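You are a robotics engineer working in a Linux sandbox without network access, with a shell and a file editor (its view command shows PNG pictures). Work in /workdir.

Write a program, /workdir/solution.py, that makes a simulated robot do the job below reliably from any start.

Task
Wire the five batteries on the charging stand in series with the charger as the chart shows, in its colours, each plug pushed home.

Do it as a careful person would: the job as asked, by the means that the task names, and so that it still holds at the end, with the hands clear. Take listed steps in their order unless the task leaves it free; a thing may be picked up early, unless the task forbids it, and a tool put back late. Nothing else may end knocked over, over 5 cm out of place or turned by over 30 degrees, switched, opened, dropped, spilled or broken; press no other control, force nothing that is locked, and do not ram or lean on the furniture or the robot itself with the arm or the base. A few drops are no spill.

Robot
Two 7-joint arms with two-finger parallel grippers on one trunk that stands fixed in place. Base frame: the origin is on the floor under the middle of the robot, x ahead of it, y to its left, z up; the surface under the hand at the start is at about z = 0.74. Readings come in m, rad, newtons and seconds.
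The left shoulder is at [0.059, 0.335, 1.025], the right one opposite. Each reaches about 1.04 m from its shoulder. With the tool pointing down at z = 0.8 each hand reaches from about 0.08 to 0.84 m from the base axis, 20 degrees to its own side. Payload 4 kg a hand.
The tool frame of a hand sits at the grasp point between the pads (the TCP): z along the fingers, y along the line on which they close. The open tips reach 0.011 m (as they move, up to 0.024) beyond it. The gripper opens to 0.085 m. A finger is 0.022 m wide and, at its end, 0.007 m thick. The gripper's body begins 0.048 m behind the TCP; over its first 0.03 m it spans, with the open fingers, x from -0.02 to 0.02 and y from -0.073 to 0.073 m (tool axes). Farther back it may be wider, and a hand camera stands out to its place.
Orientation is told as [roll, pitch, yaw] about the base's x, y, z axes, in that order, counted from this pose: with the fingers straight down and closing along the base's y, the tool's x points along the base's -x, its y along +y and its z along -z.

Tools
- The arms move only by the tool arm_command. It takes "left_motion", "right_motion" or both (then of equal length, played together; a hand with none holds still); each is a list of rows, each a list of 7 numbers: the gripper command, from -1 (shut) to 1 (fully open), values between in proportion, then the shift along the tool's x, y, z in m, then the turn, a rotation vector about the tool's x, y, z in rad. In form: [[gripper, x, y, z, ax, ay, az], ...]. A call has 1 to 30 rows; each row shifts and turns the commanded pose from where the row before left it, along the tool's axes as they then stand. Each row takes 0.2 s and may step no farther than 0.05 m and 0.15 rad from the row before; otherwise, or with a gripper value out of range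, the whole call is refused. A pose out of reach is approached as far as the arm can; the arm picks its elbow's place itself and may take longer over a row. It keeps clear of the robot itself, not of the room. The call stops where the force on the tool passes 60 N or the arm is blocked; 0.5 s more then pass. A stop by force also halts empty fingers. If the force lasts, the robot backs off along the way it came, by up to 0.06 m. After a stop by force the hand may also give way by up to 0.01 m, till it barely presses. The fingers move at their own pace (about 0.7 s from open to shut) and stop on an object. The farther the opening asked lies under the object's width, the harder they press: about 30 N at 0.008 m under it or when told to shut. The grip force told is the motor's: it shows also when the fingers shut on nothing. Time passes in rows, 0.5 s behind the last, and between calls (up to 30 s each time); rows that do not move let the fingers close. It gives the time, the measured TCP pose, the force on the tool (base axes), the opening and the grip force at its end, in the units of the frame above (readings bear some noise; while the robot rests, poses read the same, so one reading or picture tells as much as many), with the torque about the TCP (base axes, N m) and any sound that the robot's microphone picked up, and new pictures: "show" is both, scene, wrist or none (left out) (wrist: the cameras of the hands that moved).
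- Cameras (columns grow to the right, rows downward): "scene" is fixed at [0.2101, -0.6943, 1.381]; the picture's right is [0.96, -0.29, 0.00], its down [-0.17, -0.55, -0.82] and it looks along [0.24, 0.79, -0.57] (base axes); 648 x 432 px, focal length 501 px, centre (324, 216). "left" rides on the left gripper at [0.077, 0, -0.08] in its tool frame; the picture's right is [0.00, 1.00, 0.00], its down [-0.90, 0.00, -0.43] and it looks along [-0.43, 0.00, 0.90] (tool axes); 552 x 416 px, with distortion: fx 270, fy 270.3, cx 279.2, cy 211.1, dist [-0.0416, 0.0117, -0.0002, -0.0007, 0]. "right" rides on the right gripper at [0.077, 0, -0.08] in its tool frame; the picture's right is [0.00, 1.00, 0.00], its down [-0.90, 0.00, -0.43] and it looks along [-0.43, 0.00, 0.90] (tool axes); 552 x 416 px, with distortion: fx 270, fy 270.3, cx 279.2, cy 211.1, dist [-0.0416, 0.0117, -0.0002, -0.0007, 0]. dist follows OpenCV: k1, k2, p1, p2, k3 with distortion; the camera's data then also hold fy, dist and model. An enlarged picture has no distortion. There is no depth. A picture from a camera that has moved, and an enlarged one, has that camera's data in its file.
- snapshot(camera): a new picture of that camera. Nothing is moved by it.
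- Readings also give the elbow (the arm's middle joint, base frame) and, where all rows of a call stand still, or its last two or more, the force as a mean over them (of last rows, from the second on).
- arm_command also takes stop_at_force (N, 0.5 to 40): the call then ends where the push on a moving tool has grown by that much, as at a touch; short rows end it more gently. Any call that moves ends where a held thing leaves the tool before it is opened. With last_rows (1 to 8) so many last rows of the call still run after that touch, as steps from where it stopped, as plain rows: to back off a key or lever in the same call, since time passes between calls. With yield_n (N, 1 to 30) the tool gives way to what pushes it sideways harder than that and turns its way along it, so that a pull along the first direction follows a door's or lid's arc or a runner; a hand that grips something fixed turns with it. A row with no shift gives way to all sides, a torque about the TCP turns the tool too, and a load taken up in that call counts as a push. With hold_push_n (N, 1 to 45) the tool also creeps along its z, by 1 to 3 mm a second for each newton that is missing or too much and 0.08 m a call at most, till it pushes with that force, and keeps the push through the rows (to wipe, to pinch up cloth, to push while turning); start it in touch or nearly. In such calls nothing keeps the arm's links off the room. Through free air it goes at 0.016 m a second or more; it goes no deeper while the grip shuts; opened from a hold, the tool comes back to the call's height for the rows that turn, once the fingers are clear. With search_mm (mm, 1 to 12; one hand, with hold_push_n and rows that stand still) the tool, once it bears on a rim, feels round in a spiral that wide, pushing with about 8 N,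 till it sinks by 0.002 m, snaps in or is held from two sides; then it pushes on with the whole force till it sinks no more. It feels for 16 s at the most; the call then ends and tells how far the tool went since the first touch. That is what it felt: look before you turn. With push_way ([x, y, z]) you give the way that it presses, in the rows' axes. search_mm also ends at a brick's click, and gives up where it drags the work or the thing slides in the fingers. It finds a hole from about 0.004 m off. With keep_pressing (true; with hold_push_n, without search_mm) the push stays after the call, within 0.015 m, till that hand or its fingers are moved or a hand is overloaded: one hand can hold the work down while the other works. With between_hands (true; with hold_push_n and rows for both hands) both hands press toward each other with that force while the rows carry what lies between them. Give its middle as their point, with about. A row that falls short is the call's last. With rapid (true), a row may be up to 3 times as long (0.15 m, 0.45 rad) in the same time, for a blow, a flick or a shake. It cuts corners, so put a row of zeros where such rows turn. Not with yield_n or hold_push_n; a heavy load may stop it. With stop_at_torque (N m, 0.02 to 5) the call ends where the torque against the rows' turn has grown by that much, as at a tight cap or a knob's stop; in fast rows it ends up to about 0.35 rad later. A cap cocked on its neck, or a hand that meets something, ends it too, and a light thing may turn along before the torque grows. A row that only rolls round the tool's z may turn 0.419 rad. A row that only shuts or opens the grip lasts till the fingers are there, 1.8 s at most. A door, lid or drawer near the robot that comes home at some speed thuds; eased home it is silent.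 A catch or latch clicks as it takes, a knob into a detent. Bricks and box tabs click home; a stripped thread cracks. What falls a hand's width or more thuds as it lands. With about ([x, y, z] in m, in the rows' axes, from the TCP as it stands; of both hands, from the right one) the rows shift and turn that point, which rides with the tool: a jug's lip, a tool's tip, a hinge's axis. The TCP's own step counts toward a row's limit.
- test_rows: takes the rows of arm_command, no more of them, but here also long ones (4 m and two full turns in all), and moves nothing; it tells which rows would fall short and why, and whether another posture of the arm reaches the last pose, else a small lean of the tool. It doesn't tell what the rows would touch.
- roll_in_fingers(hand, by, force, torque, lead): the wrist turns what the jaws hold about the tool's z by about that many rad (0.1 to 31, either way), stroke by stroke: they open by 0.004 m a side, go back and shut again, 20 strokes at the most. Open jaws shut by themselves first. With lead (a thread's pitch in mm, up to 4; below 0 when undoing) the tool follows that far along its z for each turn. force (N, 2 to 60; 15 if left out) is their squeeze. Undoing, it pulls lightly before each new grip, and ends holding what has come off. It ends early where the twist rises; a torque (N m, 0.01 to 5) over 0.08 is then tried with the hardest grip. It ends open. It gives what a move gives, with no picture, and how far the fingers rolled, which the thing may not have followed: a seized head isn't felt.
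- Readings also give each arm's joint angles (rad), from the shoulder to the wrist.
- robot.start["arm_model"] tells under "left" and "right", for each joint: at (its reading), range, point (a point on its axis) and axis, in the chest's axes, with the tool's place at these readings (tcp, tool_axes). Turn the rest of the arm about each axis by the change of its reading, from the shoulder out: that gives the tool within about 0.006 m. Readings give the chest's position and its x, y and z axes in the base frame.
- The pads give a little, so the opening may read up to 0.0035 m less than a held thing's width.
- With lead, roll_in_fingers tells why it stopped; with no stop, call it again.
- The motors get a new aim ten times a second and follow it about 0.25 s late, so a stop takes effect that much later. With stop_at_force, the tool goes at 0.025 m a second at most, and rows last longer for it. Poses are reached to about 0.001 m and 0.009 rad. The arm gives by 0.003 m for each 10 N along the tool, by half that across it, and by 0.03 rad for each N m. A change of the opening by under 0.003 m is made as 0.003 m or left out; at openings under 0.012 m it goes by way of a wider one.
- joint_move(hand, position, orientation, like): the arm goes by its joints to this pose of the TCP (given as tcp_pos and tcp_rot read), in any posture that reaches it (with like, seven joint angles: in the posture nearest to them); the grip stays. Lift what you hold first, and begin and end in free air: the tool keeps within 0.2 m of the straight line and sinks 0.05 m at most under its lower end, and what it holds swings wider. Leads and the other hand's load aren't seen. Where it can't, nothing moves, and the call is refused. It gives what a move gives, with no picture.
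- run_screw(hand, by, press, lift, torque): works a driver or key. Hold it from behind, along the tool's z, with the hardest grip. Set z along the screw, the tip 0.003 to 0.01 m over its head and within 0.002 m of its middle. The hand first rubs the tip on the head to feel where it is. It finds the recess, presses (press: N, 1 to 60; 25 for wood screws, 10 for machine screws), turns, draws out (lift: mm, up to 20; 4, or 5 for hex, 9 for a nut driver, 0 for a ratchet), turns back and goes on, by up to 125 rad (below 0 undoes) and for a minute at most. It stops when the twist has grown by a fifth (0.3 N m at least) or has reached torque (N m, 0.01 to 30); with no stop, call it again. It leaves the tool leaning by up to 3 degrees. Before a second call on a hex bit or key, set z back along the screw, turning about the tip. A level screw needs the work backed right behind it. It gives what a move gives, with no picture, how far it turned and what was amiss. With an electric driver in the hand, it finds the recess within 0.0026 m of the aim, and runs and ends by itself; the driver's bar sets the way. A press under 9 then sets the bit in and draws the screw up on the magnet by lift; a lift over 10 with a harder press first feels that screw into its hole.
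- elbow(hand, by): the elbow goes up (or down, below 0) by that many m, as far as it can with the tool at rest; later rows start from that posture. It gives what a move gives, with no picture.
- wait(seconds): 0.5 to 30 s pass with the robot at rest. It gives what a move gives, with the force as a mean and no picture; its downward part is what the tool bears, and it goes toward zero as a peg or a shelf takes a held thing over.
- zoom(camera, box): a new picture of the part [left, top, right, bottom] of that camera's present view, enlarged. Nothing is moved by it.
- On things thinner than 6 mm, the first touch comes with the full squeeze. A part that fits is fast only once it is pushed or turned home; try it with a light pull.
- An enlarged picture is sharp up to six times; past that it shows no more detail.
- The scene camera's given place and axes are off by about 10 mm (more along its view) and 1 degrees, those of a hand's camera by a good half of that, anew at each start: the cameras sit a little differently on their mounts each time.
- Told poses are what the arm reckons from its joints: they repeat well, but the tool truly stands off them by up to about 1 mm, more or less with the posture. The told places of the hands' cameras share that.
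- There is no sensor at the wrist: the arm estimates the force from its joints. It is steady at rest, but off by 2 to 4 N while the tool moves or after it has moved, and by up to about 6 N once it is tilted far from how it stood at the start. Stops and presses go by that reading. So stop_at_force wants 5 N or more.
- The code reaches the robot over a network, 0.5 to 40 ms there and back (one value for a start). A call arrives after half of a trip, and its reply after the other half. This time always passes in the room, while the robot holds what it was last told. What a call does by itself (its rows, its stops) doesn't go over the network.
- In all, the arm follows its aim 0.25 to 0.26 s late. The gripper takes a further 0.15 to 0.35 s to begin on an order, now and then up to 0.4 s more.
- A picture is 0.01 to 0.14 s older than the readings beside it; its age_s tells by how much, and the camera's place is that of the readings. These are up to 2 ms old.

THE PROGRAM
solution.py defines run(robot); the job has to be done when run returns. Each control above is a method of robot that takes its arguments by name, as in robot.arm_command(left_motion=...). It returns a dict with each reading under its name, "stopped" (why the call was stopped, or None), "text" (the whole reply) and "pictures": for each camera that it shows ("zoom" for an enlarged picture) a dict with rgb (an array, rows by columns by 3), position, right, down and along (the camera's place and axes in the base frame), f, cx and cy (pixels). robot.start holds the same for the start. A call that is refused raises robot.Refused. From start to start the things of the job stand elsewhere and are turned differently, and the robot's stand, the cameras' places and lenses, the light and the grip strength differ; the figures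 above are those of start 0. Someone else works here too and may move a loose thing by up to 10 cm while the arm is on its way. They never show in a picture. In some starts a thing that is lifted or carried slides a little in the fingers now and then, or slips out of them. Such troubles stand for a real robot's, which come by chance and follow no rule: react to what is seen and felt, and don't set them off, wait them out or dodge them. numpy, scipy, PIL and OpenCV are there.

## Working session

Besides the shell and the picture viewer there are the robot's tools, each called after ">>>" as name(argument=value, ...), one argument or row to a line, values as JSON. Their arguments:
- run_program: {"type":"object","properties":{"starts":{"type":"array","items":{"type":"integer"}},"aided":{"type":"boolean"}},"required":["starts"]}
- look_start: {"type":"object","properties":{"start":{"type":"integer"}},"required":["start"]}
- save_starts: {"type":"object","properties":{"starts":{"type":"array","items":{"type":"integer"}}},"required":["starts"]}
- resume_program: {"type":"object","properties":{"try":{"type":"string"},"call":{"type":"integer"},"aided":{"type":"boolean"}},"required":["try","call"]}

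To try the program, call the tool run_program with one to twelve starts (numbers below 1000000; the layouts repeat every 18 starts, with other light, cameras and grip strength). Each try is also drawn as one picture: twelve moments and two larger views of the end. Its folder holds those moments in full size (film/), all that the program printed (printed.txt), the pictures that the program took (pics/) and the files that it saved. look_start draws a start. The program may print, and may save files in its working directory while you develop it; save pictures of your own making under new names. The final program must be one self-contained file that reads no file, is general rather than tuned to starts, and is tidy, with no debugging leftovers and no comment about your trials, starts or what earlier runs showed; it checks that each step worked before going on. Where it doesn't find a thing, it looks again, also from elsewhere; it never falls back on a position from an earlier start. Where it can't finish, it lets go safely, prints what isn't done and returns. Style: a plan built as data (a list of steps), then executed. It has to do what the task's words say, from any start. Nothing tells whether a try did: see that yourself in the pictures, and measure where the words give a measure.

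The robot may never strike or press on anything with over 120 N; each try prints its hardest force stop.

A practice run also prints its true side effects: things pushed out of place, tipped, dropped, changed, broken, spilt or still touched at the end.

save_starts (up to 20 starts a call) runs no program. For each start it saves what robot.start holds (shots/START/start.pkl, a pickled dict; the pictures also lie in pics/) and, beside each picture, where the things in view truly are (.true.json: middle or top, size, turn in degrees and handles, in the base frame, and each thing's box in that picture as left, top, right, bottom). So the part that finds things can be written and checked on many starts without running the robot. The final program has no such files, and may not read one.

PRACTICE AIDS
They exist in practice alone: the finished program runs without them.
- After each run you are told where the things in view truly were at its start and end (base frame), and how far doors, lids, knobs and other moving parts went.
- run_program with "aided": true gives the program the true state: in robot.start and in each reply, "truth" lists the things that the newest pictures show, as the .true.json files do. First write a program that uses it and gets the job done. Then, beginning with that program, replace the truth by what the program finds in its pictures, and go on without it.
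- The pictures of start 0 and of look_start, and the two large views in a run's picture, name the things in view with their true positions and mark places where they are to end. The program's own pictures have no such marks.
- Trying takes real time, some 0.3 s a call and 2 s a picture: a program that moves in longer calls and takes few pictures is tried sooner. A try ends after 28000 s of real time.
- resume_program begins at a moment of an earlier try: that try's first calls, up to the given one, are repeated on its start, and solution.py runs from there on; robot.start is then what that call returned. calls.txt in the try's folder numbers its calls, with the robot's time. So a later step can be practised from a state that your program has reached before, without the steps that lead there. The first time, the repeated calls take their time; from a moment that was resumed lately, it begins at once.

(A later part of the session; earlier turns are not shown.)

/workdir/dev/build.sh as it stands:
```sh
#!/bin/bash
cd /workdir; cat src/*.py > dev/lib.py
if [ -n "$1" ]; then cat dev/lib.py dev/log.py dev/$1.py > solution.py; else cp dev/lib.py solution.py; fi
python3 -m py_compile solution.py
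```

```bash
cd /workdir; cat src/50_grasp.py
```

```text
# ---------------------------------------------------------------- grasps

GRASP_TILT = 0.30       # of the fingers against a plug's normal, so that the hand stays clear of the stand
GRASP_BACK = 0.017      # from the barrel's front to where it is held
GRASP_DEPTH = 0.0212    # from the TCP along the fingers to the plug's axis
CARRY_HEIGHT = 0.095    # of a plug over the table, clear of the loops
COVER_COST = 4.0        # of lifting a plug from under another lead's loop
SNAG_COST = 8.0         # of catching a plugged-in cable with the fingers


@dataclass
class Grasp:
    """A way to take a plug. `draw` is the shift along the table before it is lifted; `direct` tells whether it
    can go into a socket without being laid down first."""
    hand: str
    tilt: float
    reverse: bool
    back: float
    width: float = 0.024
    shift: float = 0.0
    draw: np.ndarray = None
    direct: bool = False
    cost: float = 0.0

    def pose(self, stand, plug):
        axes = tool_axes(self.tilt, plug.yaw, self.reverse)
        at = plug.front - self.back * plug.way - GRASP_DEPTH * axes[:, 2] + self.shift * axes[:, 1]
        return at + UP * max(stand.table + 0.0007 - lowest_tip((at, axes)), 0.0), axes


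def lowest_tip(pose):
    at, axes = pose
    return at[2] + TIP_REACH * axes[2, 2] - FINGER_HALF_WIDTH * abs(axes[2, 0])


def in_tool(pose, plug):
    """The plug in the frame of a tool at this pose."""
    return Plug(plug.colour, (plug.front - pose[0]) @ pose[1], plug.way @ pose[1], plug.score)


def in_room(pose, held):
    return Plug(held.colour, pose[0] + pose[1] @ held.front, pose[1] @ held.way, held.score)


def hold_tilt(held):
    """The tool's tilt at which a held plug lies level."""
    return float(np.arctan2(held.way[2], abs(held.way[0])))


def pose_for(held, front, yaw, tilt=None):
    """The tool pose that puts a held plug's front at a point, level and with this heading."""
    axes = tool_axes(hold_tilt(held) if tilt is None else tilt, 0.0, held.way[0] > 0)
    way = axes @ held.way
    axes = turn([0.0, 0.0, yaw - np.arctan2(way[1], way[0])]) @ axes
    return front - axes @ held.front, axes


def collides(scene, pose, width):
    """Whether the fingers, the gripper's body or its camera would touch the table, the stand or a seated plug."""
    body = [box_corners([-0.045, 0.0, 0.075], [-0.045, 0.0, 0.045], [-0.085]), CAMERA_AT + box_corners(*[[-0.022, 0.022]] * 3)]
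    share = np.linspace(0.0, 0.5, 4)[:, None, None, None]
    points = np.vstack([(a[:, None] * share + a[None] * (1 - share)).reshape(-1, 3) for a in finger_solids(width, 0.001) + body])
    inward, left, height = scene.stand.local(pose[0] + points @ pose[1].T).T
    hits = (height < -0.002) | (abs(left) < 0.338) & ((inward > -0.001) & (height < STAND_HEIGHT + 0.004) | (inward > -0.016) & (height < 0.007))
    for k in [plug.socket for plug in scene.plugs if plug.socket is not None]:
        hits |= (inward > -0.036) & (height < SOCKET_HEIGHT + BARREL_RADIUS) & (abs(left - SOCKET_Y[k]) < BARREL_RADIUS + 0.001)
    return bool(hits.any())


def crowding(stand, balls, pose, width):
    """How much is in the way of fingers that come down to this pose and shut."""
    x, y, z = ((balls[:, :3] - pose[0]) @ pose[1]).T
    radius, hardness = balls[:, 3] + 0.001, balls[:, 4]
    low = 0.25 + 0.75 * ramp(balls[:, 2] - stand.table, 0.03, 0.012)
    along = np.minimum(FINGER_HALF_WIDTH + radius - abs(x), TIP_REACH + radius - z)
    under = np.minimum(along, 0.0037 + radius - abs(abs(y) - width / 2 - 0.0037))
    pinched = np.minimum(along, np.minimum(width / 2 - abs(y), z - 0.008))
    trapped = np.minimum(along, width / 2 - abs(y))
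    brushed = np.minimum(0.02 + radius - abs(x), np.minimum(0.008 - z, 0.03 - z - abs(y)))
    harm = hardness * low * np.maximum(ramp(under, 0, 0.003), ramp(pinched, 0, 0.002))
    return float((harm + 0.15 * ramp(trapped, 0, 0.003) + 0.03 * ramp(brushed, 0, 0.01)).sum()) / 4


def snags(stand, cables, pose, width, shift=np.zeros(3)):
    """Whether fingers that come down to this pose and then make this shift would catch one of the raised cables."""
    raised = cables[cables[:, 2] > stand.table + 0.015]
    x, y, z = ((raised - pose[0] - np.linspace(0.0, 1.0, 11)[:, None, None] * shift) @ pose[1]).T
    return bool(((abs(x) < FINGER_HALF_WIDTH + 0.003) & (abs(y) < width / 2 + 0.007) & (z < TIP_REACH)).any())


def ways_out(scene, plug):
    """The shifts along the table that bring a plug out from under the loops, the shortest first."""
    lead = scene.lead_of(plug)
    yaws = plug.yaw + np.pi + np.array([0.0, 0.6, -0.6, 1.2, -1.2])
    shifts = np.vstack([length * heading(yaws) for length in (0.025, 0.04, 0.06, 0.08)])
    body = plug.front + np.linspace(PIN_LENGTH, -0.055, 9)[:, None] * plug.way
    clear = scene.room_map(lead)(body + shifts[:, None])[0].min(1) > 0.014
    slack = np.linalg.norm(plug.tail + shifts - lead.other(plug).tail, axis=1) < 0.8 * CABLE_LENGTH
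    return shifts[clear & slack]


def carry_strain(stand, hand, start, end):
    """The greatest strain on the way from one pose to another, at the height at which plugs are carried."""
    swing = SIDE[hand] * (outward_yaw(hand, end[1]) - outward_yaw(hand, start[1]))
    height = stand.table + CARRY_HEIGHT + GRASP_DEPTH
    return max(strain(hand, (np.r_[(start[0] + share * (end[0] - start[0]))[:2], height], turn(UP * swing * share) @ start[1]))
               for share in (0.0, 0.25, 0.5, 0.75))


def rank_grasps(scene, plug, socket):
    """The ways to take a plug that is meant for this socket, the best first."""
    stand, lead, balls, covered = scene.stand, scene.lead_of(plug), scene.obstacles(plug), scene.covered_to(plug)
    balls = balls[np.linalg.norm(balls[:, :2] - plug.middle[:2], axis=1) < 0.09]
    loops = scene.loops(lead)
    cables = np.vstack([loops, lead.path_from(plug)[8:]])
    cover = 0.0 if covered is None else COVER_COST * (1 - 0.75 * ramp(covered, 0.06, 0.11))
    draws = ways_out(scene, plug) if covered is not None and covered < 0.02 else []
    leans = [(plug.pitch + lean, True) for lean in (GRASP_TILT, 0.2, 0.42)] + [(0.05, False), (-0.15, False), (-0.35, False)]
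    grasps = []
    for (tilt, fits), back, reverse in itertools.product(leans, (GRASP_BACK, 0.021, 0.013, 0.008), (False, True)):
        options = [Grasp("", tilt, reverse, back, width, shift)
                   for width, shift in [(0.024, 0), (0.019, 0), (0.021, 0.0015), (0.021, -0.0015), (0.026, 0.004), (0.026, -0.004)]]
        for option in options:
            pose = option.pose(stand, plug)
            option.cost = (crowding(stand, balls, pose, option.width) + SNAG_COST * snags(stand, cables, pose, option.width)
                           + 0.1 * (option.width < 0.02) + 25 * abs(option.shift))
        grasp = min(options, key=lambda option: option.cost)
        at, axes = pose = grasp.pose(stand, plug)
        if not -0.6 < tilt < 0.62 or collides(scene, pose, grasp.width):
            continue
        grasp.draw = next((draw for draw in draws if not snags(stand, loops, pose, 0.02, draw)
                           and not collides(scene, (at + draw, axes), 0.02)), None)
        lifted, lifting = (at, cover) if grasp.draw is None else (at + grasp.draw, 0.2 + 5 * np.linalg.norm(grasp.draw))
        seated = pose_for(in_tool(pose, plug), stand.socket(socket), stand.yaw)
        for hand in HANDS:
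            take = max(strain(hand, (place, axes)) for place in (at, lifted, lifted + 0.09 * UP))
            if take < 1:
                give = max(strain(hand, seated), carry_strain(stand, hand, (lifted, axes), seated)) if fits and back > 0.015 else 9.0
                cost = (grasp.cost + lifting + take + (give + abs(tilt - plug.pitch - GRASP_TILT) if give < 1 else 3.0)
                        + 0.35 * reverse + 30 * abs(back - GRASP_BACK) - 0.3 * SIDE[hand] * SOCKET_Y[socket])
                grasps.append(replace(grasp, hand=hand, direct=give < 1, cost=cost))
    return sorted(grasps, key=lambda grasp: grasp.cost)


def trailing_cost(scene, plug, socket, side):
    """How awkwardly the lead's other plug, which trails on this side, will lie once this one is in the socket."""
    stand, lead = scene.stand, scene.lead_of(plug)
    reach = np.clip(0.04 + 0.65 * side * (stand.local(lead.other(plug).middle)[1] - SOCKET_Y[socket]), 0.0, 0.165)
    body = np.array([stand.at(-0.04 - reach / 2, SOCKET_Y[socket] + side * (reach - back), 0.0) for back in (0.0, 0.03)])
    return float(2 * ramp(scene.room_map(lead)(body)[0], 0.02, 0.0).mean() + 1.2 * ramp(reach, 0.11, 0.05))


def spot_cost(scene, room, middles, ways, socket):
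    """How awkward plugs are to take for this socket when they lie at these places."""
    stand = scene.stand
    loops, clutter = room(middles[:, None] + np.linspace(-0.03, 0.03, 7)[:, None] * ways[:, None]).min(-1)
    inward, left, _ = stand.local(middles).T
    return (COVER_COST * ramp(loops, 0.02, 0.0) + ramp(loops, 0.055, 0.02) + 1.5 * ramp(clutter, 0.025, 0.005)
            + 0.35 * np.arccos(np.clip(ways @ stand.inward, -1, 1)) + 2 * abs(left - SOCKET_Y[socket])
            + 5 * ramp(inward, -0.19, -0.28) + 5 * ramp(abs(left), 0.39, 0.46) + 3 * ramp(middles[:, 0], 0.38, 0.28))


def resting_place(scene, plug, held, hand, start, socket):
    """The tool pose that lays a held plug down in the clear, near its socket and pointing at the stand if it can."""
    stand, lead = scene.stand, scene.lead_of(plug)
    tilt = float(np.clip(hold_tilt(held), -0.35, 0.55))
    grid = box_corners(np.arange(-0.22, -0.07, 0.02), SOCKET_Y[socket] + np.arange(-0.3, 0.31, 0.02), (0, 0.6, -0.6, 1.3, -1.3))
    middles = np.array([stand.at(inward, left, BARREL_RADIUS + 0.001) for inward, left, _ in grid])
    ways = heading(stand.yaw + grid[:, 2])
    costs = spot_cost(scene, scene.room_map(lead), middles, ways, socket)
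    if lead.anchored:
        costs += 10 * ramp(np.linalg.norm(middles - 0.024 * ways - lead.other(plug).tail, axis=1), 0.19, 0.25)
    for k in np.argsort(costs):
        at, axes = pose_for(held, middles[k] + ways[k] * BARREL_LENGTH / 2, stand.yaw + grid[k, 2], tilt)
        laid = in_room((at, axes), held)
        lowest = min(lowest_tip((at, axes)), (laid.front + PIN_LENGTH * laid.way)[2] - PIN_RADIUS, laid.tail[2] - PIN_RADIUS)
        pose = at + UP * max(stand.table + 0.001 - lowest, 0.0), axes
        if max(strain(hand, pose), carry_strain(stand, hand, start, pose) - 0.2) < 0.7 and not collides(scene, pose, 0.03):
            return pose
    return None


@dataclass
class Tug:
    """A way to draw a plug into the clear by its cable: the pose in which that is pinched, and the pull."""
    hand: str
    pose: tuple
    pull: np.ndarray
    cost: float
    width: float = 0.018


def trail(pinch, middle, length, pulls):
    """Where a plug's middle trails, seen from above, after each of these pulls on a limp cable."""
    middles = np.tile(middle, (len(pulls), 1))
    for share in np.linspace(0.0, 1.0, 13):
        arms = (middles - pinch - share * pulls) * [1, 1, 0]
        middles = middles - unit(arms) * np.maximum(np.linalg.norm(arms, axis=1, keepdims=True) - length, 0)
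    return middles


def rank_tugs(scene, plug, socket):
    """The ways to draw a plug to a better place by its cable, the best first.

    A plug ends up somewhere between where a limp cable and where a stiff one would take it.
    """
    stand, lead = scene.stand, scene.lead_of(plug)
    path, room, covered, around = lead.path_from(plug), scene.room_map(lead), scene.covered_to(plug), scene.obstacles(None)
    pulls = np.vstack([length * heading(np.arange(16) * np.pi / 8) for length in (0.04, 0.07, 0.10, 0.13, 0.17)])
    shares, loops, tugs = np.linspace(0.0, 1.0, 13)[:, None, None], scene.loops(lead), []
    for k in range(3, len(path) - 12 if lead.anchored else len(path) // 2, 2):
        pinch, behind, ahead = path[k], k * CABLE_STRIDE, (len(path) - k) * CABLE_STRIDE
        ends = pinch + pulls
        limp = trail(pinch, plug.middle, (np.linalg.norm(pinch - plug.middle) + behind + 0.024) / 2, pulls)
        costs = (3 * behind + 2 * np.linalg.norm(pulls, axis=1) + 3 * ramp(room(pinch + shares * pulls)[0], 0.02, 0.005).mean(0)
                 + 10 * ramp(stand.local(ends)[:, 0], -0.30, -0.36) + COVER_COST * (covered is not None and behind < covered + 0.012))
        for stiffness in (0.2, 0.8):
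            middles = limp + stiffness * (plug.middle + pulls - limp)
            costs += (spot_cost(scene, room, middles, unit((middles - ends) * [1, 1, 0]), socket)
                      + COVER_COST * ramp(room(ends + shares * (middles - ends))[0].min(0), 0.012, 0.0)) / 2
        if lead.anchored:
            costs += 20 * ramp(np.linalg.norm(ends - lead.other(plug).tail, axis=1) / ahead, 0.8, 0.95)
        balls = around[np.linalg.norm(around[:, None, :3] - path[None, max(k - 5, 0):k + 6], axis=2).min(1) > 0.003]
        rest = path[abs(np.arange(len(path)) - k) > 8]
        spot = Plug(plug.colour, pinch - 0.006 * UP, unit(path[k - 2] - path[k + 2]))
        for hand, tilt, reverse in itertools.product(HANDS, (0.0, 0.3, -0.3), (False, True)):
            at, axes = pose = Grasp(hand, tilt, reverse, 0.0).pose(stand, spot)
            first = max(strain(hand, pose), strain(hand, (at + 0.09 * UP, axes)))
            if first > 0.9 or collides(scene, pose, Tug.width):
                continue
            first += (2 * crowding(stand, balls, pose, Tug.width) + abs(tilt) * (3 if pinch[2] < stand.table + 0.01 else 0.5)
                      + 2 * abs(spot.way[2]) + 0.1 * reverse + SNAG_COST / 2 * snags(stand, rest, pose, Tug.width))
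            for j in np.argsort(costs)[:6]:
                last = strain(hand, (at + pulls[j], axes))
                if last < 0.9 and not collides(scene, (at + pulls[j], axes), Tug.width):
                    cost = costs[j] + first + last + SNAG_COST * snags(stand, loops, pose, Tug.width, pulls[j])
                    tugs.append(Tug(hand, pose, pulls[j], float(cost)))
    return sorted(tugs, key=lambda tug: tug.cost)
```

```bash
cd /workdir; cat src/60_job.py; cat dev/log.py dev/t2.py
```

```text
# ---------------------------------------------------------------- the plan

@dataclass
class Step:
    """Join two sockets with a lead of this colour, which was last seen at `near` along the stand."""
    colour: str
    sockets: tuple
    near: float = 0.0

    @property
    def middle(self):
        return float(SOCKET_Y[list(self.sockets)].mean())


def socket_name(stand, index):
    owner = "the charger" if index in (0, 11) else f"battery {(index + 1) // 2}"
    return f"{'plus' if stand.plus[index] else 'minus'} of {owner}"


def build_plan(stand):
    """The chart: red from the charger's plus to plus of 1, blue from each minus to the next plus, black from
    minus of 5 to the charger's minus. Worked from the middle outward, no lead has to cross a finished one."""
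    plus = [k for k in range(1, 11) if stand.plus[k]]
    minus = [k for k in range(1, 11) if not stand.plus[k]]
    steps = ([Step("red", (0, plus[0]))] + [Step("blue", pair) for pair in zip(minus, plus[1:])]
             + [Step("black", (minus[-1], 11))])
    return sorted(steps, key=lambda step: abs(step.middle))


def share_out(plan, scene):
    """Give each step a lead of its colour, in the order in which they lie along the stand."""
    for colour in COLOURS:
        steps = sorted((step for step in plan if step.colour == colour), key=lambda step: step.middle)
        places = sorted(scene.stand.local(lead.path[[0, -1]])[:, 1].mean() for lead in scene.free_leads(colour))
        for k, step in enumerate(steps):
            step.near = float(places[k]) if len(places) == len(steps) else step.middle


# ---------------------------------------------------------------- doing it

STANDOFF = 0.026
SURE_MARGIN = 10.0
SAG = 0.0007    # rad for each newton, by which the hand tips forward as it pushes
LEANS = [(0.0, 0.0)] * 2 + [(radius * np.sin(angle), radius * np.cos(angle)) for radius, count in [(0.025, 6), (0.05, 10), (0.078, 14)]
                            for angle in np.arange(count) * 2 * np.pi / count]


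class Job:
    def __init__(self, robot):
        self.rig = Rig(robot)
        self.hand = "right"
        self.stand = None
        self.mates = {}
        self.seated = {}
        self.known_leads = []
        self.failures = []
        self.stiff = []
        self.tugs = 0
        self.random = np.random.default_rng(0)

    # ------------------------------------------------------------ getting about and looking

    def use(self, hand):
        """Work on with this hand; the other one makes room."""
        if hand != self.hand:
            self.rig.park(self.hand)
            self.hand = hand
        return hand

    def travel(self, pose, width=FULL_OPENING):
        """Take the empty hand to a pose, passing above the stand and the leads. Tells whether it got there."""
        rig, hand, safe = self.rig, self.hand, self.stand.table + 0.16
        for again in (False, True):
            if again or rig.contorted(hand):
                rig.park(hand)
            route = [(np.r_[at[:2], safe], axes) for at, axes in [rig.aim[hand], pose] if at[2] < safe]
            rig.move(hand, *route, pose, width=width, still=2)
            if rig.is_at(hand, pose) and not rig.contorted(hand):
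                break
        return rig.is_at(hand, pose)

    def look(self, inward, left, height, tilt, reverse=False):
        """A view from a camera at this place over the table, or as near to it as the arm gets with ease."""
        stand, hand, poses = self.stand, self.hand, []
        for give in sorted(np.arange(-0.4, 0.61, 0.05), key=abs):
            axes = tool_axes(tilt + give * (0.4 if give < 0 else 1), stand.yaw + SIDE[hand] * 0.15 * (not reverse), reverse)
            poses.append((stand.at(inward - 0.15 * give, left, height - 0.1 * abs(give)) - axes @ CAMERA_AT, axes))
        self.travel(min(poses, key=lambda pose: max(strain(hand, pose), 0.6)))
        return read_colours(self.rig.view(hand), stand)

    def views_around(self, left, wide, vary):
        if SIDE[self.hand] * left < -0.06:
            self.use(HANDS[int(left < 0)])
        places = np.array([(-0.15, left + wide, 0.34, -0.25), (-0.27, left, 0.33, -0.08), (-0.15, left - wide, 0.34, -0.25)])
        places[:, :2] += vary * self.random.uniform(-1, 1, (3, 2))
        return [self.look(*place) for place in places[::1 if self.stand.local(self.rig.aim[self.hand][0])[1] > left else -1]]

    def read(self, views, span):
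        scene = read_scene(views, self.stand, self.seated, self.mates, span, self.known_leads)
        self.known_leads += [lead for lead in scene.leads if not lead.anchored and lead.margin > 20]
        return scene

    def survey(self, left=None, vary=0.0):
        """The scene around this place along the stand, or all of it, from places varied by up to `vary`."""
        if left is None:
            sides = SIDE[self.hand] * np.array([1, -1])
            return self.read([view for side in sides for view in self.views_around(side * 0.19, 0.13, vary)], (-0.55, 0.55))
        return self.read(self.views_around(left, 0.11, vary), (left - 0.3, left + 0.3))

    def closer_look(self, scene, lead):
        """The scene again, with more views from nearer and from other sides of a lead that is in doubt."""
        inward, left, _ = self.stand.local(lead.path).mean(0)
        views = [self.look(inward + a, left + b, 0.26, tilt) for a, b, tilt in [(-0.07, 0.07, -0.05), (0.0, -0.05, -0.35)]]
        return self.read(scene.views + views, (left - 0.35, left + 0.35))

    def spot_again(self, plug):
        """Look at the plug from just above it; its exact place, if it still lies where it lay."""
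        view = read_colours(self.rig.view(self.hand), self.stand)

        def score(trials):
            ways = heading(trials[:, 2], plug.pitch)
            fronts = np.c_[trials[:, :2], np.full(len(trials), plug.middle[2])] + ways * BARREL_LENGTH / 2
            return plug_scores([view], plug.colour, fronts, ways, 0.0014) - 8 * np.linalg.norm(trials[:, :2] - plug.middle[:2], axis=1)

        best, value = climb(score, [*plug.middle[:2], plug.yaw], [0.0015, 0.0015, 0.05])
        if value < min(0.45, plug.score - 0.25) or np.linalg.norm(best[:2] - plug.middle[:2]) > 0.005:
            raise Trouble("the plug is no longer where it was seen")
        way = heading(best[2], plug.pitch)
        return Plug(plug.colour, np.r_[best[:2], plug.middle[2]] + way * BARREL_LENGTH / 2, way, value)

    # ------------------------------------------------------------ choosing

    def candidates(self, step, scene):
        """The plugs that could be moved next for this step, each with its socket and a cost."""
        filled = [k for k in step.sockets if k in self.seated]
        if filled:
            first = scene.in_socket(filled[0])
            lead = scene.lead_of(first)
            return [(lead.other(first), self.mates[filled[0]], 0.0)] if lead else []
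        options = []
        for lead in scene.free_leads(step.colour):
            plugs = sorted(lead.plugs, key=lambda plug: -self.stand.local(lead.path_from(plug)[14])[1])
            left = self.stand.local(lead.path[[0, -1]])[:, 1].mean()
            for plug, socket, side in zip(plugs, step.sockets, (-1, 1)):
                beneath = ramp(plug.pitch - lead.other(plug).pitch, 0.04, 0.08)
                options.append((plug, socket, 25 * abs(left - step.near) + 1.5 * beneath + trailing_cost(scene, plug, socket, side)))
        return [option for option in options if option[2] < min(cost for _, _, cost in options) + 4]

    def choose(self, step, scene):
        """The best next move for this step: a plug, its socket and a grasp or a tug. None if there is none."""
        def tried(plug, grasp):
            return sum(0.7 + 0.7 * (old.hand == grasp.hand) + 1.4 * (abs(old.tilt - grasp.tilt) < 0.05) + 0.7 * (old.back == grasp.back)
                       for place, old in self.failures if np.linalg.norm(plug.front - place) < 0.015)

        moves = []
        for plug, socket, cost in self.candidates(step, scene):
            ways = [(grasp.cost + tried(plug, grasp), grasp) for grasp in rank_grasps(scene, plug, socket)]
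            if all(own > 2.0 for own, _ in ways):
                ways += [(tug.cost + 1.0 + self.tugs * self.random.uniform(0.3, 0.9), tug) for tug in rank_tugs(scene, plug, socket)]
            moves += [(cost + own + 0.15 * (way.hand != self.hand), plug, socket, way) for own, way in ways]
        return min(moves, key=lambda move: move[0])[1:] if moves else None

    # ------------------------------------------------------------ handling

    def hover(self, pose, width):
        at, axes = pose
        if not self.travel((at - 0.075 * axes[:, 2], axes), width):
            raise Trouble("the hand does not get there")

    def close_in(self, pose):
        """Go down from above a pose, feeling for anything in the way, and shut the fingers."""
        rig, hand, (at, axes) = self.rig, self.hand, pose
        rig.move(hand, (at - 0.022 * axes[:, 2], axes), step=0.02)
        if not rig.feel(hand, pose, 8, 0.004) or not rig.is_at(hand, pose, 0.004):
            self.let_go()
            raise Trouble("something is in the way of the fingers")
        rig.move(hand, width=0.0)

    def let_go(self):
        """Open the fingers a little and draw them back the way they came."""
        rig, hand = self.rig, self.hand
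        rig.move(hand, width=max(0.023, rig.width[hand]))
        at, axes = rig.aim[hand]
        rig.move(hand, (at - 0.07 * axes[:, 2], axes), step=0.024)

    def back_out(self, entry):
        """Let go and rise until no loop can hang on the fingers. If one does, leave by the pose they came in at."""
        rig, hand = self.rig, self.hand
        rig.move(hand, width=0.023)
        for force, way_back in [(11, []), (15, [entry]), (30, [])]:
            for at, axes in way_back:
                rig.feel(hand, (np.r_[rig.aim[hand][0][:2], at[2] + 0.015], axes), force)
                rig.feel(hand, (at + 0.015 * UP, axes), force)
            at, axes = rig.aim[hand]
            top = np.r_[at[:2] - 0.07 * axes[:2, 2], self.stand.table + 0.21], axes
            if rig.feel(hand, (at - 0.05 * axes[:, 2], axes), force) and rig.feel(hand, top, force):
                return

    def pull_clear(self, tug):
        rig, hand = self.rig, self.use(tug.hand)
        self.tugs += 1
        self.hover(tug.pose, tug.width)
        self.close_in(tug.pose)
        caught = 0.001 < rig.opening(hand) < 0.012
        if caught:
            at, axes = tug.pose[0] + 0.008 * UP, tug.pose[1]
            rig.move(hand, (at, axes), (at + tug.pull, axes), step=0.005, stop_at_force=9)
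        self.back_out(tug.pose)
        if not caught:
            raise Trouble("the fingers did not shut on the cable")

    def take(self, plug, grasp):
        """Grip the plug and lift it; gives its place in the tool's frame."""
        rig, stand, hand = self.rig, self.stand, self.use(grasp.hand)
        self.hover(grasp.pose(stand, plug), grasp.width)
        plug = self.spot_again(plug)
        at, axes = pose = grasp.pose(stand, plug)
        self.close_in(pose)
        held = in_tool(rig.pose(hand), plug)
        held.front[1] = 0.0
        route = [at] if grasp.draw is None else [at + 0.003 * UP, at + 0.003 * UP + grasp.draw]
        route.append(route[-1] - 0.03 * axes[:, 2])
        route.append(route[-1] + UP * max(stand.table + CARRY_HEIGHT + at[2] - plug.middle[2] - route[-1][2], 0.0))
        for before, place in zip(route, route[1:]):
            if not self.holds_plug() or not rig.feel(hand, (place, axes), 12):
                rig.feel(hand, (before, axes), 12)
                self.back_out(pose)
                raise Trouble("the plug did not come up freely with the fingers")
        return held

    def holds_plug(self):
        return 0.007 < self.rig.opening(self.hand) < 0.022

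    def carry(self, pose):
        """Take the held plug over the other leads to above a pose, then down to it. Tells whether it got there."""
        rig, hand = self.rig, self.hand
        at, axes = rig.aim[hand]
        height = max(self.stand.table + CARRY_HEIGHT + GRASP_DEPTH, pose[0][2])
        route = [(np.r_[at[:2], height], axes)] if at[2] < height - 0.01 else []
        rig.move(hand, *route, (np.r_[pose[0][:2], height], pose[1]), pose, step=0.022, still=3)
        return self.holds_plug() and rig.is_at(hand, pose)

    def lay_down(self, scene, plug, grasp, held, socket):
        """Put the held plug on a clear part of the table, or else back where it lay, so that it can be taken anew."""
        rig, hand = self.rig, self.hand
        for pose in resting_place(scene, plug, held, hand, rig.aim[hand], socket), grasp.pose(self.stand, plug):
            if pose and self.holds_plug() and self.carry((pose[0] + 0.015 * UP, pose[1])):
                rig.move(hand, pose, step=0.004, stop_at_force=7)
                break
        self.back_out(rig.aim[hand])

    def depth(self, held, hole):
        """How deep the held plug's pin is in the hole."""
        return (in_room(self.rig.pose(self.hand), held).front - hole) @ self.stand.inward + PIN_LENGTH

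    def push(self, held, hole, force, idle):
        """Push the held plug on with this force, over the reading when idle, and give way to any from the side.
        Where it sticks, lean it this way and that. Tells whether it was heard to snap home."""
        rig, stand, hand = self.rig, self.stand, self.hand
        straight, leans = rig.aim[hand][1], list(LEANS)
        while leans and "snap" not in rig.heard and self.depth(held, hole) < PIN_LENGTH + 0.003:
            (at, axes), before = rig.aim[hand], self.depth(held, hole)
            pivot, missing = hole + at - rig.pose(hand)[0], rig.force(hand) - idle + force * stand.inward
            leant = turn(leans[0][0] * UP + (leans[0][1] - SAG * force) * stand.left) @ straight
            shift = np.clip(missing / ARM_STIFFNESS, -0.004, 0.004)
            rig.move(hand, (pivot + leant @ axes.T @ (at - pivot) + shift, leant), pressing=True)
            if self.depth(held, hole) - before < 0.0004 and missing @ stand.inward < 6 or np.linalg.norm(at - rig.pose(hand)[0]) > 0.03:
                leans.pop(0)
        snapped = "snap" in rig.heard
        rig.move(hand, rig.pose(hand), step=0.008, pressing=True)
        return snapped

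    def insert(self, held, socket):
        """Put the held plug into the socket and let go; tells whether it was heard to snap home.

        A plug that does not snap is drawn out again the first time, and left to be pressed home after that.
        """
        rig, stand, hand, hole = self.rig, self.stand, self.hand, self.stand.socket(socket)

        def pose_at(depth):
            return pose_for(held, hole + (depth - PIN_LENGTH) * stand.inward, stand.yaw)

        if not self.carry(pose_at(-STANDOFF)):
            raise Trouble("the hand does not get there" if self.holds_plug() else "the plug slipped out of the fingers")
        rig.move(hand, pose_at(-0.003), step=0.012, still=1)
        idle = rig.force(hand)
        rig.move(hand, pose_at(0.017), step=0.003, stop_at_force=11, pressing=True)
        if self.depth(held, hole) < 0.008:
            rig.move(hand, still=2, hold_push_n=12, search_mm=5, push_way=held.way.tolist(), pressing=True)
            rig.aim[hand] = rig.pose(hand)
        entered = self.depth(held, hole) > 0.004
        snapped = entered and self.push(held, hole, float(np.clip(0.72 * rig.reading[hand + "_grasp_force"], 19, 23)), idle)
        if not snapped and (not entered or socket not in self.stiff):
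            self.stiff += [socket] * entered
            rig.move(hand, pose_at(-STANDOFF), step=0.006)
            raise Trouble("the plug did not snap home" if entered else "the pin did not find the hole")
        self.let_go()
        return snapped

    def press_home(self, socket, gap):
        """Push a plug that stands out of its socket by the back of its barrel."""
        rig, stand, hole = self.rig, self.stand, self.stand.socket(socket)
        axes, front = tool_axes(0.1, stand.yaw), hole - (gap + 0.002) * stand.inward
        pose = front - (BARREL_LENGTH + FINGER_HALF_WIDTH) * stand.inward - 0.016 * axes[:, 2], axes
        hand = self.use(min(HANDS, key=lambda hand: strain(hand, pose) + 0.3 * (hand != self.hand)))
        self.hover(pose, 0.02)
        self.close_in(pose)
        self.push(in_tool(pose, Plug(self.seated[socket], front, stand.inward)), hole, 27.0, rig.force(hand))
        self.let_go()

    def move_plug(self, scene, plug, socket, grasp):
        held = self.take(plug, grasp)
        if not grasp.direct or not 0.0115 < self.rig.opening(self.hand) < 0.0165:
            self.lay_down(scene, plug, grasp, held, socket)
            return
        try:
            snapped = self.insert(held, socket)
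        except Trouble:
            self.lay_down(scene, plug, grasp, held, socket)
            raise
        self.seated[socket] = plug.colour
        if not snapped:
            self.inspect([socket])

    # ------------------------------------------------------------ checking and running the plan

    def gap_at(self, socket):
        """See from above how far the plug stands out of its socket; None if it is not in it."""
        if SIDE[self.hand] * SOCKET_Y[socket] < -0.05:
            self.use(HANDS[int(SOCKET_Y[socket] < 0)])
        return socket_gap(self.look(-0.02, SOCKET_Y[socket], 0.26, 0.44, True), self.stand, self.seated[socket], socket)

    def inspect(self, sockets):
        """Look at these sockets, press home the plugs that stand out and give up those that came out.
        Gives the sockets whose plugs were not seen to be home."""
        self.rig.popped, amiss = False, []
        for socket in sorted(sockets, key=lambda k: -SIDE[self.hand] * SOCKET_Y[k]):
            gap = self.gap_at(socket)
            if gap is None:
                del self.seated[socket]
            elif gap > 0:
                try:
                    self.press_home(socket, gap)
                except Trouble as trouble:
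                    print(f"The plug in {socket_name(self.stand, socket)} stands out: {trouble}.")
            if gap != 0:
                amiss.append(socket)
        return amiss

    def is_wired(self, step):
        return all(k in self.seated for k in step.sockets)

    def wire(self, step):
        """Carry out one step of the plan, looking afresh before every move."""
        lost, doubts, self.tugs = 0, 0, 0
        for _ in range(16):
            if self.rig.popped:
                self.inspect(list(self.seated))
            if self.is_wired(step):
                return
            scene = self.survey(None if lost % 2 else (step.middle + step.near) / 2, 0.04 * (lost > 0))
            choice = self.choose(step, scene)
            if choice and scene.lead_of(choice[0]).margin < SURE_MARGIN:
                scene = self.closer_look(scene, scene.lead_of(choice[0]))
                choice = self.choose(step, scene)
            lost = 0 if choice else lost + 1
            if choice is None:
                continue
            plug, socket, way = choice
            lead = scene.lead_of(plug)
            step.near = float(self.stand.local(lead.path[[0, -1]])[:, 1].mean())
            try:
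                if isinstance(way, Tug):
                    self.pull_clear(way)
                elif lead.anchored and lead.margin < SURE_MARGIN and step.colour == "blue" and doubts < 2:
                    doubts += 1
                    self.move_plug(scene, plug, socket, replace(way, direct=False))
                else:
                    self.move_plug(scene, plug, socket, way)
            except Trouble as trouble:
                print(f"The {step.colour} plug for {socket_name(self.stand, socket)}: {trouble}. Looking again.")
                if isinstance(way, Grasp):
                    self.failures.append((plug.front, way))

    def do(self):
        """Build the plan and carry it out. Gives what is not done."""
        self.stand = find_stand(self.rig)
        plan = build_plan(self.stand)
        self.mates = {k: other for step in plan for k, other in itertools.permutations(step.sockets)}
        share_out(plan, self.survey())
        for _ in range(3):
            for count, step in enumerate(plan):
                whole = [earlier for earlier in plan[:count] if self.is_wired(earlier)]
                self.wire(step)
                for earlier in whole:
                    self.wire(earlier)
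            amiss = self.inspect(list(self.seated))
            if not amiss and len(self.seated) == len(self.mates):
                break
        return [f"the {step.colour} plug is not home in {socket_name(self.stand, k)}"
                for step in plan for k in step.sockets if k in amiss or k not in self.seated]


def run(robot):
    job = Job(robot)
    try:
        undone = job.do()
    except (Trouble, robot.Refused) as trouble:
        undone = [f"the wiring was broken off, {trouble}"]
    for hand in HANDS:
        job.rig.park(hand)
    print("Not done: " + "; ".join(undone) + "." if undone else "All twelve plugs are home, wired as the chart shows.")
# ---- dev logging
import pickle, time
np.set_printoptions(precision=4,suppress=True,linewidth=170)
LOG=[]; TAG=['']
_view=Rig.view
def view(self,hand,box=None):
    pic=self.robot.snapshot(camera=hand)["pictures"][hand]
    v=View(pic,hand,self.mount_error[hand],self.pose(hand),self.opening(hand))
    v.n=len(LOG)
    LOG.append(dict(tag=TAG[0],args=(pic,hand,self.mount_error[hand].copy(),self.pose(hand),self.opening(hand)),box=box,time=self.reading['time']))
    return v
Rig.view=view
import traceback
def _f(p): return '%s%s(%.3f,%.3f,%.3f y%d p%d s%.2f)'%(p.colour[:3],'',*p.front,np.degrees(p.yaw),np.degrees(p.pitch),p.score) if p.socket is None else '@%d'%p.socket
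EX={'scenes':[],'held':[],'gaps':[],'joints':[]}; JOB=[None]; LINES=[]; NCALL=[0]
def P(*a):
    LINES.append('[%4.0fs c%d v%d] '%(JOB[0].rig.reading['time'],NCALL[0],len(LOG))+' '.join(map(str,a)))
_print=print
def print(*a): P('PRINT',*a); _print(*a)
def wrapf(owner,name,before=None,after=None):
    f=owner[name] if isinstance(owner,dict) else getattr(owner,name)
    def g(*a,**k):
        if before: before(*a,**k)
        t=time.process_time(); r=f(*a,**k)
        if after: after(r,time.process_time()-t,*a,**k)
        return r
    owner.__setitem__(name,g) if isinstance(owner,dict) else setattr(owner,name,g)
G=globals()
def _scene(r,t,views,stand,seated,mates,span,earlier=()):
    EX['scenes'].append(dict(views=[v.n for v in views],seated=dict(seated),span=span,mates=mates,earlier=[[(p.colour,p.front,p.way) for p in l.plugs] for l in earlier]))
    P('scene%d'%(len(EX['scenes'])-1),'%.1fs'%t,' | '.join(_f(l.plugs[0])+'-'+_f(l.plugs[1])+' m%.0f'%l.margin for l in r.leads if any(p.socket is None for p in l.plugs)),'LONE',[_f(p) for p in r.plugs if not r.lead_of(p)])
wrapf(G,'read_scene',after=_scene)
wrapf(G,'share_out',after=lambda r,t,plan,sc:P('plan',[(s.colour,s.sockets,round(s.near,2)) for s in plan]))
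wrapf(G,'find_stand',after=lambda r,t,rig:(EX.update(stand=(r.middle,r.yaw,r.plus),mount=rig.mount_error),P('stand',r.middle,round(r.yaw,4))))
wrapf(G,'socket_gap',after=lambda r,t,v,stand,c,k:(EX['gaps'].append(([v.n],c,k)),P('gap',k,c,r if r is None else round(r*1e3,1))))
def _choice(r,t,s,step,sc):
    if r is None: return P('CHOICE none')
    p,k,g=r; cov=sc.covered_to(p)
    if isinstance(g,Tug): P('TUG %.1fs'%t,_f(p),'->',k,g.hand,'cov',cov,'pinch',g.pose[0],'pull',g.pull,'yaw %.2f cost %.2f'%(outward_yaw(g.hand,g.pose[1]),g.cost))
    else: P('MOVE %.1fs'%t,_f(p),'->',k,g.hand,'cov',cov,'tilt %.2f back %.3f w %.3f sh %.4f rev %d dir %d cost %.2f'%(g.tilt,g.back,g.width,g.shift,g.reverse,g.direct,g.cost),'' if g.draw is None else 'DRAW %s'%g.draw[:2])
wrapf(Job,'choose',after=_choice)
wrapf(Job,'spot_again',after=lambda r,t,s,p:P('again',np.round((r.front-p.front)*1e3,1),'%.2f %.2f'%(r.yaw-p.yaw,r.score)))
wrapf(Job,'insert',after=lambda r,t,*a:P('inserted snap',r))
wrapf(Job,'press_home',after=lambda r,t,s,k,g:P('PRESSED',k))
wrapf(Job,'lay_down',after=lambda r,t,*a:P('LAID'))
def _mv(r,t,s,h,*poses,**k):
    off=poses and not s.is_at(h,poses[-1])
    EX['joints'].append((NCALL[0],h,s.reading[h+'_joint angles'],s.reading[h+'_elbow'],s.pose(h),strain(h,s.pose(h))))
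    if k.get('pressing') or not r or off or s.heard or k.get('width')==0 or 'hold_push_n' in k:
        P('  mv' if k.get('pressing') or k.get('width')==0 else '  ODD',h[0],'err',np.round((s.pose(h)[0]-(poses[-1][0] if poses else s.aim[h][0]))*1e3,1),'F',s.force(h),'op',s.opening(h),'gf',s.reading[h+'_grasp_force'],(s.reading['stopped'] or '')[:70],s.heard,s.reading[h+'_joint angles'] if off and not k.get('pressing') else '')
    if 'search_mm' in k: P('SEARCH',s.reading['text'][:400].replace('\n',' / '))
wrapf(Rig,'move',after=_mv)
class Count:
    def __init__(s,r): s._r=r; s.start=r.start; s.Refused=r.Refused
    def __getattr__(s,n):
        f=getattr(s._r,n)
        def g(*a,**k):
            NCALL[0]+=1
            if n=='joint_move': P('JOINTMOVE',k['hand'],JOB[0].rig.reading[k['hand']+'_joint angles'])
            return f(*a,**k)
        return g
_init=Job.__init__
def _i(s,r): JOB[0]=s; _init(s,r)
Job.__init__=_i
MAIN=[run]
def run(robot):
    t=time.time()
    try: MAIN[0](Count(robot))
    except Exception: P(traceback.format_exc()); _print(traceback.format_exc()[-600:])
    finally:
        P('real',round(time.time()-t)); _print('real',round(time.time()-t))
        open('log.txt','w').write('\n'.join(LINES)+'\n'); pickle.dump((LOG,EX),open('log.pkl','wb'))
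```

```bash
cd /workdir; dev/build.sh t2; wc -l solution.py
```

```text
1601 solution.py
```

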